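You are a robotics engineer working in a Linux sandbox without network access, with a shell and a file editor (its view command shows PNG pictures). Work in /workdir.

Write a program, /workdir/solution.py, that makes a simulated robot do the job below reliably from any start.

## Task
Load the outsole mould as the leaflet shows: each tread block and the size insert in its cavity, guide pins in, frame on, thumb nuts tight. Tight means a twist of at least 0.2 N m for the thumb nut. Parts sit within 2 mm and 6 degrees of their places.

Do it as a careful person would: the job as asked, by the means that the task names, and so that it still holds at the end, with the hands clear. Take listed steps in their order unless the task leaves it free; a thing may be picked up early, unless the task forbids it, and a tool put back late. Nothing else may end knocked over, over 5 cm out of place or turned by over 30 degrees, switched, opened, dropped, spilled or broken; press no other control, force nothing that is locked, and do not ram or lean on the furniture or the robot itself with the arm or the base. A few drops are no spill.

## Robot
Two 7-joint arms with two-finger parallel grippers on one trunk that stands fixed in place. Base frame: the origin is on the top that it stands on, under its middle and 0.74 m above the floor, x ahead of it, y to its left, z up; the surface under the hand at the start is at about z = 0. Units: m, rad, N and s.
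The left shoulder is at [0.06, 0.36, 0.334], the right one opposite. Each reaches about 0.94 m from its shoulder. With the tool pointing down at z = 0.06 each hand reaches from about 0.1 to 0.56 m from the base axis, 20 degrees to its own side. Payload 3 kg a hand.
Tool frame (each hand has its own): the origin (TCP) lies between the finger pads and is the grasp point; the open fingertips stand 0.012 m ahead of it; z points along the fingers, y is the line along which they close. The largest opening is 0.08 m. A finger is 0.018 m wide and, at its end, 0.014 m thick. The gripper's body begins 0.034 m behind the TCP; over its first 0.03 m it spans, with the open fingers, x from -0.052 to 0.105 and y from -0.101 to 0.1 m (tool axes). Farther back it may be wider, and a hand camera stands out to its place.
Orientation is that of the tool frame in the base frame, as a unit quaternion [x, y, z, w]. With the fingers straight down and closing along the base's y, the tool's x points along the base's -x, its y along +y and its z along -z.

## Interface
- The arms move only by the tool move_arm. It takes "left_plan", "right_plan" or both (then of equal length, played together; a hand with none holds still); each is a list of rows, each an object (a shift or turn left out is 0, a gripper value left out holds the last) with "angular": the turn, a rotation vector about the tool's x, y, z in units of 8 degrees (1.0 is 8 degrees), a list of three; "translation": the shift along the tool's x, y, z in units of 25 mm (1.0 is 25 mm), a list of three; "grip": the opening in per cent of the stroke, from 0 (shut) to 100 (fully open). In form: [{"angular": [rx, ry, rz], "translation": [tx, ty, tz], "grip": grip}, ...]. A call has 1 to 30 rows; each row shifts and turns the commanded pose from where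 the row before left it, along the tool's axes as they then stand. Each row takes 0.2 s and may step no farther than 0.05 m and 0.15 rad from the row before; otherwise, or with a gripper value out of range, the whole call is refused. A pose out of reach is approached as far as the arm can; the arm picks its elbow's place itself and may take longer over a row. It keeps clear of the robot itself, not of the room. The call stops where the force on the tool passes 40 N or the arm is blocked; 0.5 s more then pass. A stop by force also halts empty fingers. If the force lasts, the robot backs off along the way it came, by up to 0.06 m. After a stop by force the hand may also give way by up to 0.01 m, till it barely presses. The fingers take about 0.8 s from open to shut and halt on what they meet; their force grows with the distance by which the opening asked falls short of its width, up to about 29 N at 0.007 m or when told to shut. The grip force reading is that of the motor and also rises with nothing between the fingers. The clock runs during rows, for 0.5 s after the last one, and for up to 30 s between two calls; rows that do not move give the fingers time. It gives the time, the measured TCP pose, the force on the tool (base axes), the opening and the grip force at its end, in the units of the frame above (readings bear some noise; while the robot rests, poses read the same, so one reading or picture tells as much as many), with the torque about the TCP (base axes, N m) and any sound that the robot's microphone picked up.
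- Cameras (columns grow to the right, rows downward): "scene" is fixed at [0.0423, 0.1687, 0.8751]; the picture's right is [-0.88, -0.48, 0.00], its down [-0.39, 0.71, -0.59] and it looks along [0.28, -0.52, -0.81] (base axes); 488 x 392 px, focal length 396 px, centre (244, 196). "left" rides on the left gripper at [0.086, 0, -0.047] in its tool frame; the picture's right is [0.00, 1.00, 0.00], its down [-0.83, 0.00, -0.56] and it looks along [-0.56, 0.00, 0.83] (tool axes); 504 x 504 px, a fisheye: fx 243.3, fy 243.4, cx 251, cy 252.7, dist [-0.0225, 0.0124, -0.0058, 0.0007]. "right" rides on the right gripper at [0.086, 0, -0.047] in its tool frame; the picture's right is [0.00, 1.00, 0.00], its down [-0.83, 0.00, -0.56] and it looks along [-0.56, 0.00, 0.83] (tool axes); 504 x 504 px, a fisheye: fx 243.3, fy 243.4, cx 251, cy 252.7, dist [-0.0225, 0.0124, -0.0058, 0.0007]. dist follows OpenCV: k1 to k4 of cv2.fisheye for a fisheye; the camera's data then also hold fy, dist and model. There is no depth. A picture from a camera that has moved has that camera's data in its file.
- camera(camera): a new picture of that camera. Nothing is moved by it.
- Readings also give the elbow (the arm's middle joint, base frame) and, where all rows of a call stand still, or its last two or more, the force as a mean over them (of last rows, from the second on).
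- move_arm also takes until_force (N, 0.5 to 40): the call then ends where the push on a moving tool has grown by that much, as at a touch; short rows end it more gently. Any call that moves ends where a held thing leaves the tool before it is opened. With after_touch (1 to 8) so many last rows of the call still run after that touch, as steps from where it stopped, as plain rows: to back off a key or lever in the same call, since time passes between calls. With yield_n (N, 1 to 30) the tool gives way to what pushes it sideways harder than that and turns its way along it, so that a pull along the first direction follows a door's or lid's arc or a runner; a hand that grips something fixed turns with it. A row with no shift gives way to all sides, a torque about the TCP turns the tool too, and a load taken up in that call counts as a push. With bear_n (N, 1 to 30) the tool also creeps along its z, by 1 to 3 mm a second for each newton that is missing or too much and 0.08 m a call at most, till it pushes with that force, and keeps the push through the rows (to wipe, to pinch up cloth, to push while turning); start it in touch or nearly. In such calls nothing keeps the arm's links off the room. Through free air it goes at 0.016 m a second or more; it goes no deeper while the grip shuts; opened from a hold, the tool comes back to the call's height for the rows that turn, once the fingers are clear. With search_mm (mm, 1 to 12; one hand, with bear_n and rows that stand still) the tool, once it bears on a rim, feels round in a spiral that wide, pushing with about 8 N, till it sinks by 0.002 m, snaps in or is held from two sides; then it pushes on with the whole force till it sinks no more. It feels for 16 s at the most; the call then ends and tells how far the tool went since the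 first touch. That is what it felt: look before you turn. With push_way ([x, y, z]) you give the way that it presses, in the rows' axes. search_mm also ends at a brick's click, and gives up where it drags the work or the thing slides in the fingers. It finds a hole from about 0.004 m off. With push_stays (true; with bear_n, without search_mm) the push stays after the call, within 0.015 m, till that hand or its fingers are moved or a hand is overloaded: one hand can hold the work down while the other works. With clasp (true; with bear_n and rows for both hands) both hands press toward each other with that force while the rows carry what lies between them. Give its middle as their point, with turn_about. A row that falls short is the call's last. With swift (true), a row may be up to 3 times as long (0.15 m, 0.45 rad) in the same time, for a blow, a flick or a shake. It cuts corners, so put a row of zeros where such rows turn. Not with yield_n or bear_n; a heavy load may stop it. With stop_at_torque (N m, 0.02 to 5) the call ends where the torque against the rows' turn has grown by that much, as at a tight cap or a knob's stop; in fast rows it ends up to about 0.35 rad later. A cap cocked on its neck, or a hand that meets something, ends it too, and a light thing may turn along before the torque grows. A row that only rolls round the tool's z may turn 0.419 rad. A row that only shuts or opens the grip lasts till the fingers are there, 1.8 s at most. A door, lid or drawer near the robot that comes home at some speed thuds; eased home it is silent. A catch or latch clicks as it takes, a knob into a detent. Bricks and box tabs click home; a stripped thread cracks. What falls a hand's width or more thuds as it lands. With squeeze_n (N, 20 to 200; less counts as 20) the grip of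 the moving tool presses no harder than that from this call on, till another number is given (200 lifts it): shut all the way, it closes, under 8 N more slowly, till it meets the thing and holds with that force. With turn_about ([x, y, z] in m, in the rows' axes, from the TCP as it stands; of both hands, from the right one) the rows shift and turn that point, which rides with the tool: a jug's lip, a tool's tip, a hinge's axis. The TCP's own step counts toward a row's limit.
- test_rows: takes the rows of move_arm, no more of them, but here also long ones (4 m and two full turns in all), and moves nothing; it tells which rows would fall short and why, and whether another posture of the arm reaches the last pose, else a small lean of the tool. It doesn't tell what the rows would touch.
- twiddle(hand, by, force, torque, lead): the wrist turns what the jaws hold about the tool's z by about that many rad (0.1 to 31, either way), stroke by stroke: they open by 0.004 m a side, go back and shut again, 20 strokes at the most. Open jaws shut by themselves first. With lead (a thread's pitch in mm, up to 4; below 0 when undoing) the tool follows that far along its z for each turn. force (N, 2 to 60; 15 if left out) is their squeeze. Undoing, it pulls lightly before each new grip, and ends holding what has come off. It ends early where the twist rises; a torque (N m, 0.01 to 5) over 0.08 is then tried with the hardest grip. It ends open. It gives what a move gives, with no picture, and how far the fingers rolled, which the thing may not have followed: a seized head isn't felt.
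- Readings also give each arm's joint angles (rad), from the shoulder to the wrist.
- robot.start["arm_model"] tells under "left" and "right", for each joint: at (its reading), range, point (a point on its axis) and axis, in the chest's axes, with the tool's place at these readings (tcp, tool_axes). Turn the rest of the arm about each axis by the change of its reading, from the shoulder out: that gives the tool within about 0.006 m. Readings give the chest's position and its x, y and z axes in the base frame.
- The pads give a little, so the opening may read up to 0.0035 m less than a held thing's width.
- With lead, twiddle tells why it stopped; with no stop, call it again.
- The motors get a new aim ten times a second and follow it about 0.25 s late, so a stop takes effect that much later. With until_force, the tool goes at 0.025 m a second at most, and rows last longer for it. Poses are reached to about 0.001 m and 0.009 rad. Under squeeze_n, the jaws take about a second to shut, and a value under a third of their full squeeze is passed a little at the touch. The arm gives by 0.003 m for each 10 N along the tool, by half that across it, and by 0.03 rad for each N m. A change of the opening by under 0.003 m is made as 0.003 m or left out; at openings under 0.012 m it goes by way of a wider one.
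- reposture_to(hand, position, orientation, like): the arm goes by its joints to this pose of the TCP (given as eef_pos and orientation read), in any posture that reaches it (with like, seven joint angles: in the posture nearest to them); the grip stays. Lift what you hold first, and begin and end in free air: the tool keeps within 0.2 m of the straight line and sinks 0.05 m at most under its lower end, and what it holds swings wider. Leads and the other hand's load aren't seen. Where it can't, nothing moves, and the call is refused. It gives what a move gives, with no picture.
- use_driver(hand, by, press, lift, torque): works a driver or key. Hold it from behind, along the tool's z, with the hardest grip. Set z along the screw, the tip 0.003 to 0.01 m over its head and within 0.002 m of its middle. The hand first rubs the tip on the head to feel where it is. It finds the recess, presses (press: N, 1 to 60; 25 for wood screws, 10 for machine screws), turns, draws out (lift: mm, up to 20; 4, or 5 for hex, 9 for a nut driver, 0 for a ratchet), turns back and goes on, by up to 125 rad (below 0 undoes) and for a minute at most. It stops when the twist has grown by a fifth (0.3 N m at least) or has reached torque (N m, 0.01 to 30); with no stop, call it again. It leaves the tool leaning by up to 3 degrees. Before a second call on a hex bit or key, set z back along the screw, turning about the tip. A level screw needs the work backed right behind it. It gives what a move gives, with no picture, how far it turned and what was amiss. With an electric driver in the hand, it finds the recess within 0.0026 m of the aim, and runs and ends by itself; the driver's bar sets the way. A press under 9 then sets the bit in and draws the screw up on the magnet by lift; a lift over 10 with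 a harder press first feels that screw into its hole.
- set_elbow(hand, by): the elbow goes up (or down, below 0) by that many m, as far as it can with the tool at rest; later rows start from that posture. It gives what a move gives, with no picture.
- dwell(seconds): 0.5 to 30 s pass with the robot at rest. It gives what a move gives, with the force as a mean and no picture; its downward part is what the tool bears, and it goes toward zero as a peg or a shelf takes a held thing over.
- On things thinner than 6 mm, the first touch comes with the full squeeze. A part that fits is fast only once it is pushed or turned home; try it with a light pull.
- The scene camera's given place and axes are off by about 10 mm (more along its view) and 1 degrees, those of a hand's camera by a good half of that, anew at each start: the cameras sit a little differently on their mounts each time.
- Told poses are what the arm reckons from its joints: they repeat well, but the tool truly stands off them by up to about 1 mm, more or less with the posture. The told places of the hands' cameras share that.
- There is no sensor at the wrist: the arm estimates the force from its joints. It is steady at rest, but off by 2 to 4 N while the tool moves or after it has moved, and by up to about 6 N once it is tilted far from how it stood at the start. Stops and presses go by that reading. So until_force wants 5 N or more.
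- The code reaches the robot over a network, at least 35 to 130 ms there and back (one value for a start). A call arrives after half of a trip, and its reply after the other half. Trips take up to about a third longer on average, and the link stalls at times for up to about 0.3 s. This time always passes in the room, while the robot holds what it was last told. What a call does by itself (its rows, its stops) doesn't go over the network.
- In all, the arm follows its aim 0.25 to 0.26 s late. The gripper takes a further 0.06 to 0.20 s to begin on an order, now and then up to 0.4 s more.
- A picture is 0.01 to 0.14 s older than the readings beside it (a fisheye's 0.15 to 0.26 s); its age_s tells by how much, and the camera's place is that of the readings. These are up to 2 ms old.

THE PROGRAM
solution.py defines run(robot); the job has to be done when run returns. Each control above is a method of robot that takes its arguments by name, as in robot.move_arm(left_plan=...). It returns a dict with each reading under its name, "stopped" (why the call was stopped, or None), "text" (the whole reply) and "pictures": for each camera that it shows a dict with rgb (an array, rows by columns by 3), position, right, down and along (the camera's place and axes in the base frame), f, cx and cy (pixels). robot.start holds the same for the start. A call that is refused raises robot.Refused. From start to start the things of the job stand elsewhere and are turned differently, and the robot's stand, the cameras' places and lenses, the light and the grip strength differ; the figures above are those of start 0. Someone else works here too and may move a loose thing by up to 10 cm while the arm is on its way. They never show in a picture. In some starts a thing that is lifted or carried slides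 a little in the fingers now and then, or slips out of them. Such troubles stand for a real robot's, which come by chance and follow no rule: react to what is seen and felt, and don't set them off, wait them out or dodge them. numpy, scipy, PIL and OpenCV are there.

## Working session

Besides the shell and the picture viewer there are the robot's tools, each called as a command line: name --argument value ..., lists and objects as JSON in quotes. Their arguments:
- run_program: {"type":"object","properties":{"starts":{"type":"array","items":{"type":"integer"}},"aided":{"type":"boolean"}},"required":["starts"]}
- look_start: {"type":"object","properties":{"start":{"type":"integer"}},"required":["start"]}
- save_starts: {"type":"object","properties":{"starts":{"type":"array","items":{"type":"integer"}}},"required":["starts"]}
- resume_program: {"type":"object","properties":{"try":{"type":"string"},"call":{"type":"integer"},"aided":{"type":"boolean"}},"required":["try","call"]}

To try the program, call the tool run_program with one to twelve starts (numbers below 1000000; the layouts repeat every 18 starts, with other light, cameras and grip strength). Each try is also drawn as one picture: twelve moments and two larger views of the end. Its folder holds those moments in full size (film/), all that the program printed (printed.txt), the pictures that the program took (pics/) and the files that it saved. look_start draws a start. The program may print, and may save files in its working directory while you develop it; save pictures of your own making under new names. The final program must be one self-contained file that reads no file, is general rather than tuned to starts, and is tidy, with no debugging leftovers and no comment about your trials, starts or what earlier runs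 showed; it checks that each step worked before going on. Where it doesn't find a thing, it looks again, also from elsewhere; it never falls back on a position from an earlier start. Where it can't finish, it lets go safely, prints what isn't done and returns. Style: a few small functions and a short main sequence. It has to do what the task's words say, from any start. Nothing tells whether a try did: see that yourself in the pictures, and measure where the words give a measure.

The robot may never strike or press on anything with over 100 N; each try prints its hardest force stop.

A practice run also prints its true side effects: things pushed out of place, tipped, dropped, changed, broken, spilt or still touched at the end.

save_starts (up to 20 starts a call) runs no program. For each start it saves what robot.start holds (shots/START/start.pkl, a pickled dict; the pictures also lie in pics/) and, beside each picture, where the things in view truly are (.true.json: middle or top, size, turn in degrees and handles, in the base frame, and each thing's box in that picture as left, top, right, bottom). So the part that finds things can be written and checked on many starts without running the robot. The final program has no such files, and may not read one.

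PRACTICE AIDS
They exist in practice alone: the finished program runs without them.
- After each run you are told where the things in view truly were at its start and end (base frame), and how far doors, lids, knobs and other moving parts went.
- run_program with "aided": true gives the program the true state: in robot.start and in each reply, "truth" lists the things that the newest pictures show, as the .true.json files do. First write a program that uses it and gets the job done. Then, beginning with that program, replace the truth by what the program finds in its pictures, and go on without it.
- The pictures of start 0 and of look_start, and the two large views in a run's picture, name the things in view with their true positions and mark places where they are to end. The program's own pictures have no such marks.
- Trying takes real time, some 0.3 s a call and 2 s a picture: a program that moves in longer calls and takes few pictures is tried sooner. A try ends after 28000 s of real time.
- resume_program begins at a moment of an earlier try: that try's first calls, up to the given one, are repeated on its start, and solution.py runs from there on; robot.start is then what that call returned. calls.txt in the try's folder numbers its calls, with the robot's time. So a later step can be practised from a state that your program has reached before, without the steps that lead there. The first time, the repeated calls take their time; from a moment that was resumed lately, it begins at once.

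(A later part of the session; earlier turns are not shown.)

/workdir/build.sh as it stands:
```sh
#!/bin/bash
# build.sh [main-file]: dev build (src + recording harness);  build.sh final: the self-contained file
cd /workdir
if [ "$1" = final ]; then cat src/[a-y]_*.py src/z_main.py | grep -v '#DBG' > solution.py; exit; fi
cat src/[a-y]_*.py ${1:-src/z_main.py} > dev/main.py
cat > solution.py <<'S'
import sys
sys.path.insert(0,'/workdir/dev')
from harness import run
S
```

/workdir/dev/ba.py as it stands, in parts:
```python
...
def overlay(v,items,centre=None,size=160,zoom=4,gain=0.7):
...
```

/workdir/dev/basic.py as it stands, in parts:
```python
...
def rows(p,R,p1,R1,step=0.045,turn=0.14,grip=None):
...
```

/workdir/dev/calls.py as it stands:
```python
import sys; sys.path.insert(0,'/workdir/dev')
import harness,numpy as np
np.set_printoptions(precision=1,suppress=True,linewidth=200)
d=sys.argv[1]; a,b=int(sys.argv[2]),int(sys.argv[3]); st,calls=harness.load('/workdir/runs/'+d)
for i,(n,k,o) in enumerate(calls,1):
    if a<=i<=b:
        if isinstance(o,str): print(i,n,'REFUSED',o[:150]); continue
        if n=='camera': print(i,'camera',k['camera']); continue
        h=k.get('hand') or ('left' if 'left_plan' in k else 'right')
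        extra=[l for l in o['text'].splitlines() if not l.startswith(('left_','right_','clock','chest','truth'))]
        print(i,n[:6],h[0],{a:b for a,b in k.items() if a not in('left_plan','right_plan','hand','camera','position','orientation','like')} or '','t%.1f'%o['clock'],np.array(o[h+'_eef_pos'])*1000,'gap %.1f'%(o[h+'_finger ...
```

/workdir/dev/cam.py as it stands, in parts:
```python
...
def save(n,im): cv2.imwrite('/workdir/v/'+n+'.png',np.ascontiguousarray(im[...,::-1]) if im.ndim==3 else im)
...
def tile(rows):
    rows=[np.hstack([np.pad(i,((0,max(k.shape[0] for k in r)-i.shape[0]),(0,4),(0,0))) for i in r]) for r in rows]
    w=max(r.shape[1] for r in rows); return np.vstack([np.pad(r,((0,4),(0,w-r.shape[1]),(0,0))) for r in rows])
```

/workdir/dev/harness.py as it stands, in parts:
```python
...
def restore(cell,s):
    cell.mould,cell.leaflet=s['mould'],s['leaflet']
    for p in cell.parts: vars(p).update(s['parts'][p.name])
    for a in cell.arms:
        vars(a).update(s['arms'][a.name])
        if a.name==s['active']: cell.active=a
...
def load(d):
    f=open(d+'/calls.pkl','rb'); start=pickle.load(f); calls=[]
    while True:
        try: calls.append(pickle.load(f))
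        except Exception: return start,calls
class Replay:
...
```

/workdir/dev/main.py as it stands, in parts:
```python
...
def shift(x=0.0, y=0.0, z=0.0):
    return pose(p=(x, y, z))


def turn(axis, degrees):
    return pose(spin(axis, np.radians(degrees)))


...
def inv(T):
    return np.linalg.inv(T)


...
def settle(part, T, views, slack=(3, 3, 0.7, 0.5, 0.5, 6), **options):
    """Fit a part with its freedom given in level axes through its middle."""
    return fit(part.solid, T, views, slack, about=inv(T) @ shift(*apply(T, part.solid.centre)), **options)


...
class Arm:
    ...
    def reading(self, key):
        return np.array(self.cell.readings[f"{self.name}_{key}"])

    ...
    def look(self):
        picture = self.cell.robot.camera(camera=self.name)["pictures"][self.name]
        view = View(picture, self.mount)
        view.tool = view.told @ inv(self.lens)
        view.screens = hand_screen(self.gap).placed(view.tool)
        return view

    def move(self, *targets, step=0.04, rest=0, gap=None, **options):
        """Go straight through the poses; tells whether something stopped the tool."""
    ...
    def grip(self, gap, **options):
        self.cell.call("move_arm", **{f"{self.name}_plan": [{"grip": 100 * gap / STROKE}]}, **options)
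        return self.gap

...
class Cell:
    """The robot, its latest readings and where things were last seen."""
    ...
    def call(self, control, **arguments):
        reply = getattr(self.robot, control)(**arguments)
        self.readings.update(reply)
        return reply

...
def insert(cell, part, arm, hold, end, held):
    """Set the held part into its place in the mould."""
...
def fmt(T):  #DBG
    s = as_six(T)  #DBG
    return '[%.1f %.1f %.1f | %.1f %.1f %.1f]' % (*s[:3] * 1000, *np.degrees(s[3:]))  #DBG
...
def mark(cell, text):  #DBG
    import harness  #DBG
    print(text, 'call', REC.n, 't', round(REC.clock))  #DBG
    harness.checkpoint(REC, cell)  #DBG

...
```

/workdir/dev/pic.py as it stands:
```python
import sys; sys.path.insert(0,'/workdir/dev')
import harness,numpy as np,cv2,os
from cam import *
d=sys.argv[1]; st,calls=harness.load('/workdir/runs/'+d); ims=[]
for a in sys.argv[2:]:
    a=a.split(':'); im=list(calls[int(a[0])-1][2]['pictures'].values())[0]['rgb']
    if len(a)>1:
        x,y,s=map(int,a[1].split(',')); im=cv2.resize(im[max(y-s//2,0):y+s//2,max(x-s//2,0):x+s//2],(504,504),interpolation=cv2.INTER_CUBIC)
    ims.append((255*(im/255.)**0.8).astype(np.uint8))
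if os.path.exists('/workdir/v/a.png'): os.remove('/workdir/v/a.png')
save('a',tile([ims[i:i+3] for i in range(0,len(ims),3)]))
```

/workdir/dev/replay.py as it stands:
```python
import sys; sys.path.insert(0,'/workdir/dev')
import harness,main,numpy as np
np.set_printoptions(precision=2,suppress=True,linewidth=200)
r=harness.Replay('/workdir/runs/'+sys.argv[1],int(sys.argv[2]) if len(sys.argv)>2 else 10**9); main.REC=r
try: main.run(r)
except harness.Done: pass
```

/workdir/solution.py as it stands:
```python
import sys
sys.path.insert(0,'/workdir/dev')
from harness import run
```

```bash
cd /workdir && cat runs/017_start3/log.txt
```

```text
left 0.0
   confirm far thumb nut 0.76 [0.6 -0.7 0.0 | -0.0 -0.0 -0.0] TRUE [ 1.   0.2 -0. ] yaw 87 tilt 0
   grip 26.5 of 27.0 [-0.1 0.1 0.0 | -0.1 -0.1 -0.1] [-2.4  0.3  4.5]
   in hand 0.64 [-0.0 -0.0 0.3 | 0.0 0.9 -0.0] gap 26.5
   down True [0.6 0.3 8.3 | -0.3 0.0 -0.1] [0.3 0.3 0.4] TRUE none
0 604 [0.2 0.3 6.2 | 0.0 -0.2 32.0] [ 1.4 -0.5  2.1] [-0.17 -0.04  0.14] 0.0413 TRUE none ['fingers rolled: 12.008', 'strokes: 6']
1 652 [0.0 0.4 5.2 | 0.5 -0.3 63.8] [-1.8 -1.5 -0.3] [-0.12 -0.16  0.16] 0.0413 TRUE [ 0.2 -0.3  3. ] yaw 150 tilt 0 ['fingers rolled: 12.008', 'strokes: 6']
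2 693 [0.2 -0.2 4.8 | 0.4 0.3 -83.5] [ 1.3 -2.6  1.2] [ 0.    0.32 -0.01] 0.0413 TRUE [ 0.2 -0.3 -0. ] yaw 179 tilt 0 ['fingers rolled: 12.008', 'strokes: 5']
3 718 [0.1 0.3 4.6 | 0.1 0.1 -1.8] [-1.1 -1.1 -1.7] [-0.14 -0.15  0.07] 0.041 TRUE none ['fingers rolled: 2.164', 'strokes: 3', 'stopped: the twist at the wrist rose to the torque asked for']
twiddled call 302 t 718
0 [0.2 0.0 0.0 | -0.0 -0.0 -0.4] [-0.3  -0.09  0.42] TRUE none
1 [0.2 0.0 0.0 | -0.0 -0.0 -0.2] [-0.14 -0.04  0.49] TRUE none
2 [0.1 0.1 0.0 | 0.1 -0.0 -0.6] [-0.06 -0.11  0.24] TRUE none
3 [-0.0 -0.0 0.0 | 0.1 -0.1 -0.5] [ 0.21 -0.07  0.08] TRUE none
4 [0.1 -0.0 -0.0 | 0.2 -0.1 -0.5] [ 0.09 -0.01  0.23] TRUE none
5 [0.1 -0.0 -0.0 | 0.2 -0.1 -0.4] [ 0.03 -0.21  0.28] TRUE none
6 [0.2 0.0 0.0 | -0.1 -0.0 -0.2] [-0.16 -0.11  0.24] TRUE none
7 [0.1 0.0 0.0 | 0.1 -0.2 -0.4] [-0.23  0.16  0.38] TRUE [ 0.2 -0.3 -0. ] yaw 66 tilt 0
8 [0.1 0.0 0.0 | 0.1 -0.2 -0.0] [ 0.14 -0.22  0.22] TRUE [ 0.2 -0.3 -0. ] yaw 66 tilt 0
9 [0.2 -0.0 0.0 | 0.2 -0.2 -0.2] [-0.18  0.12  0.25] TRUE [ 0.2 -0.3 -0. ] yaw 66 tilt 0
10 [0.2 -0.0 0.0 | 0.2 -0.1 -0.3] [ 0.02 -0.07  0.17] TRUE [ 0.2 -0.3 -0. ] yaw 66 tilt 0
11 [0.4 -0.0 0.0 | 0.2 -0.1 0.1] [-0.09  0.    0.14] TRUE [ 0.2 -0.3 -0. ] yaw 66 tilt 0
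TRUE [ 0.2 -0.3 -0. ] yaw 66 tilt 0 [-0.05 -0.22  0.11]
```

```bash
cd /workdir && cat > dev/m_nut2.py <<'E'

def tq(cell, arm, n=6):
    out = []
    for _ in range(n):
        cell.call('dwell', seconds=1.0); out.append(arm.reading('ft_torque')[2])
    return np.array(out), 'mean %.2f' % np.mean(out), 'grip', arm.reading('grasp_force'), arm.gap

def carry_on(cell):
    arm = cell.arms[0]
    arm.move(shift(z=-0.0046) @ arm.aim, rest=1)
    print('open', tq(cell, arm))
    arm.grip(0)
    print('shut', tq(cell, arm))
    for i in range(3):
        arm.move(*[arm.aim @ turn(Z, k) for k in (2, 4, 6, 8)])
        print('turned', fmt(inv(arm.aim) @ arm.tool), tq(cell, arm))
    arm.grip(0.036)
    print('open', tq(cell, arm))
    arm.grip(0, squeeze_n=200)
    print('shut', tq(cell, arm))
    for lim in (0.15, 0.2, 0.25, 0.3, 0.35, 0.4, 0.5):
        a = arm.aim
        s = arm.move(*[arm.aim @ turn(Z, k) for k in range(2, 22, 2)], stop_at_torque=lim)
        print('limit', lim, s, fmt(inv(a) @ arm.tool), tq(cell, arm, 3))
        arm.grip(0.036); arm.move(a); arm.grip(0)
    arm.grip(0.036)
    for lim in (0.1, 0.15, 0.2):
        a = arm.aim
        s = arm.move(*[arm.aim @ turn(Z, k) for k in range(6, 66, 6)], stop_at_torque=lim)
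        print('free limit', lim, s, fmt(inv(a) @ arm.tool))
        arm.move(a)
    r = cell.call('twiddle', hand=arm.name, by=3.0, force=60, torque=0.6)
    print([l for l in r['text'].splitlines() if not l.startswith(('left_', 'right_', 'clock', 'chest', 'truth'))])
    arm.aim = arm.tool
    arm.move(shift(z=0.06) @ arm.aim, rest=2); arm.look()
    print([t for t in REC.truth if 'nut' in t['name']])
E
./build.sh dev/m_nut2.py; echo "017_start3 302" > dev/resume.txt
```

```text
(no output)
```

resume_program --try "017_start3" --call 302 --aided true

```text
start 3: the program ran to its end; ended at 906 s after 108 calls; force stops 0; side effects: none; picture: runs/018_start3/film.png
truly, at the start (base frame, m): orange tread block middle [0.223, -0.336, 0.01], turned 74.0 degrees; black tread block middle [0.382, -0.385, 0.01], turned -30.0 degrees; grey tread block middle [0.038, -0.126, 0.01], turned 64.0 degrees; grey tread block middle [0.583, -0.388, 0.01], turned -84.0 degrees; black tread block middle [0.129, -0.128, 0.01], turned -106.0 degrees; black tread block middle [0.383, 0.187, 0.01], turned -22.0 degrees; orange tread block middle [0.531, 0.289, 0.01], turned -13.0 degrees; grey tread block middle [0.134, -0.239, 0.01], turned 31.0 degrees; black tread block middle [0.118, 0.063, 0.01], turned -108.0 degrees; black tread block middle [0.294, 0.158, 0.01], turned 159.0 degrees; orange tread block middle [0.622, -0.305, 0.01], turned -176.0 degrees; brass size insert middle [0.211, 0.184, 0.008], turned 13.0 degrees; blue mould frame middle [0.413, -0.048, 0.016], turned -91.0 degrees; guide pin middle [0.468, 0.242, 0.027], turned 90.0 degrees; guide pin middle [0.468, -0.342, 0.027], turned 90.0 degrees; thumb nut middle [0.157, 0.205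, 0.009], turned 169.0 degrees
truly, at the end (base frame, m): orange tread block middle [0.251, -0.164, 0.024], turned -90.0 degrees; black tread block middle [0.225, -0.134, 0.024], turned -90.0 degrees; grey tread block middle [0.267, -0.132, 0.024], turned -90.0 degrees; grey tread block middle [0.223, -0.098, 0.024], turned -90.0 degrees; black tread block middle [0.268, -0.099, 0.024], turned -90.0 degrees; black tread block middle [0.224, -0.059, 0.024], turned -90.0 degrees; orange tread block middle [0.264, -0.061, 0.024], turned -90.0 degrees; grey tread block middle [0.229, 0.02, 0.024], turned -90.0 degrees; black tread block middle [0.26, 0.019, 0.024], turned -90.0 degrees; black tread block middle [0.227, 0.057, 0.024], turned -90.0 degrees; orange tread block middle [0.622, -0.305, 0.01], turned -176.0 degrees; brass size insert middle [0.242, -0.02, 0.022], turned -89.0 degrees; blue mould frame middle [0.244, -0.05, 0.024], turned -90.0 degrees; guide pin middle [0.296, 0.08, 0.026], turned 28.0 degrees; guide pin middle [0.195, -0.185, 0.026], turned 50.0 degrees; thumb nut middle [0.157, 0.205, 0.009], turned 169.0 degrees
['fingers rolled: 3.002', 'strokes: 2']
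[{'name': 'thumb nut', 'centre': [0.301, -0.045, 0.037], 'size': [0.027, 0.027, 0.018], 'yaw': -125.0, 'tilt': 0, 'foot_top_z': [0.028, 0.046]}]
 real 342 s, in calls 341 s
```

```bash
cd /workdir && cat runs/018_start3/log.txt
```

```text
open (array([0.09, 0.08, 0.09, 0.09, 0.09, 0.09]), 'mean 0.09', 'grip', array(0.1), 0.041)
shut (array([0.19, 0.21, 0.28, 0.12, 0.2 , 0.24]), 'mean 0.21', 'grip', array(22.1), 0.0246)
turned [-0.1 0.0 -0.1 | -0.0 -0.0 -0.3] (array([0.42, 0.41, 0.28, 0.48, 0.25, 0.42]), 'mean 0.38', 'grip', array(22.), 0.0257)
turned [-0.2 0.0 -0.0 | 0.1 -0.1 -0.2] (array([0.14, 0.04, 0.12, 0.23, 0.25, 0.17]), 'mean 0.16', 'grip', array(21.9), 0.0261)
turned [-0.4 -0.1 -0.0 | 0.2 -0.1 -0.3] (array([ 0.17,  0.09,  0.  ,  0.05, -0.06,  0.08]), 'mean 0.06', 'grip', array(22.1), 0.0265)
open (array([0.05, 0.04, 0.04, 0.05, 0.05, 0.04]), 'mean 0.04', 'grip', array(0.1), 0.0363)
shut (array([ 0.07,  0.04,  0.05, -0.03, -0.02,  0.02]), 'mean 0.02', 'grip', array(22.1), 0.0265)
limit 0.15 True [-0.0 -0.0 0.1 | 0.2 -0.0 8.5] (array([0.14, 0.11, 0.12]), 'mean 0.12', 'grip', array(22.), 0.0261)
limit 0.2 False [-0.0 0.1 0.4 | 0.1 -0.0 19.6] (array([ 0.04,  0.13, -0.06]), 'mean 0.04', 'grip', array(22.), 0.0246)
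limit 0.25 False [0.3 0.1 -0.2 | 0.1 0.3 19.8] (array([ 0.03,  0.03, -0.05]), 'mean 0.00', 'grip', array(22.), 0.0246)
limit 0.3 False [-0.1 -0.0 0.1 | 0.1 -0.0 19.6] (array([ 0.14, -0.13,  0.09]), 'mean 0.03', 'grip', array(21.6), 0.0246)
limit 0.35 False [0.2 0.1 0.2 | 0.1 -0.0 19.5] (array([ 0.01, -0.11, -0.12]), 'mean -0.07', 'grip', array(22.4), 0.0246)
limit 0.4 False [-0.1 0.1 0.3 | 0.1 0.1 19.6] (array([ 0.03,  0.  , -0.02]), 'mean 0.00', 'grip', array(21.3), 0.0246)
limit 0.5 False [0.3 -0.1 0.5 | 0.1 0.1 19.3] (array([ 0.05, -0.03,  0.04]), 'mean 0.02', 'grip', array(22.1), 0.0246)
free limit 0.1 False [0.2 0.1 0.4 | -0.2 -0.1 59.6]
free limit 0.15 True [0.2 0.1 0.1 | -0.1 0.1 50.8]
free limit 0.2 False [-0.2 0.4 -0.1 | 0.2 0.0 60.1]
['fingers rolled: 3.002', 'strokes: 2']
[{'name': 'thumb nut', 'centre': [0.301, -0.045, 0.037], 'size': [0.027, 0.027, 0.018], 'yaw': -125.0, 'tilt': 0, 'foot_top_z': [0.028, 0.046]}]
```

```bash
cd /workdir
cat > dev/rv.py <<'E'
from ba import *
import harness
def run_views(d):
    """call number -> View (with final mounts), and the last state"""
    d='/workdir/runs/'+d; st,calls=harness.load(d); states=pickle.load(open(d+'/states.pkl','rb')); s=states[min(states)]
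    r=harness.Replay(d); cell=Cell(r); harness.restore(cell,s); views={}; truth={}
    for i,(n,k,o) in enumerate(calls,1):
        if isinstance(o,str): continue
        if n=='camera' and k['camera']!='scene':
            arm=cell.arms[k['camera']=='right']; r.n=i-1; views[i]=arm.look(); views[i].arm=arm; views[i].truth=o.get('truth')
        else: cell.readings.update(o)
    return cell,views,states
E
cd dev; python - <<'E'
from rv import *
import os
cell,V,S=run_views('013_start3'); ks=[k for k in V if k<=50][-6:]; print(ks)
nut=cell.nuts[0]; rows=[]
for kk,p in ((ks[:3],(.157,.205,0)),(ks[3:],(.413,-.268,0))):
    row=[]
    for k in kk:
        T,sh=settle(nut,shift(*p),[V[k]],(3,3,.7,.5,.5,0)); print(k,round(sh,2),T[:3,3]*1000)
        row.append(overlay(V[k],[(nut.solid,T)],T[:3,3]+.009*Z,64,6,0.9))
    rows.append(row)
os.remove('/workdir/v/a.png'); save('a',tile(rows))
E
```

```text
[40, 42, 44, 46, 48, 50]
40 0.9 [156.67 204.48   0.11]
42 0.48 [156.78 205.22  -0.03]
44 0.92 [156.78 204.31   0.06]
46 0.77 [ 412.78 -267.8     0.05]
48 0.82 [ 412.78 -268.19    0.06]
50 0.85 [ 412.73 -268.15    0.08]
```

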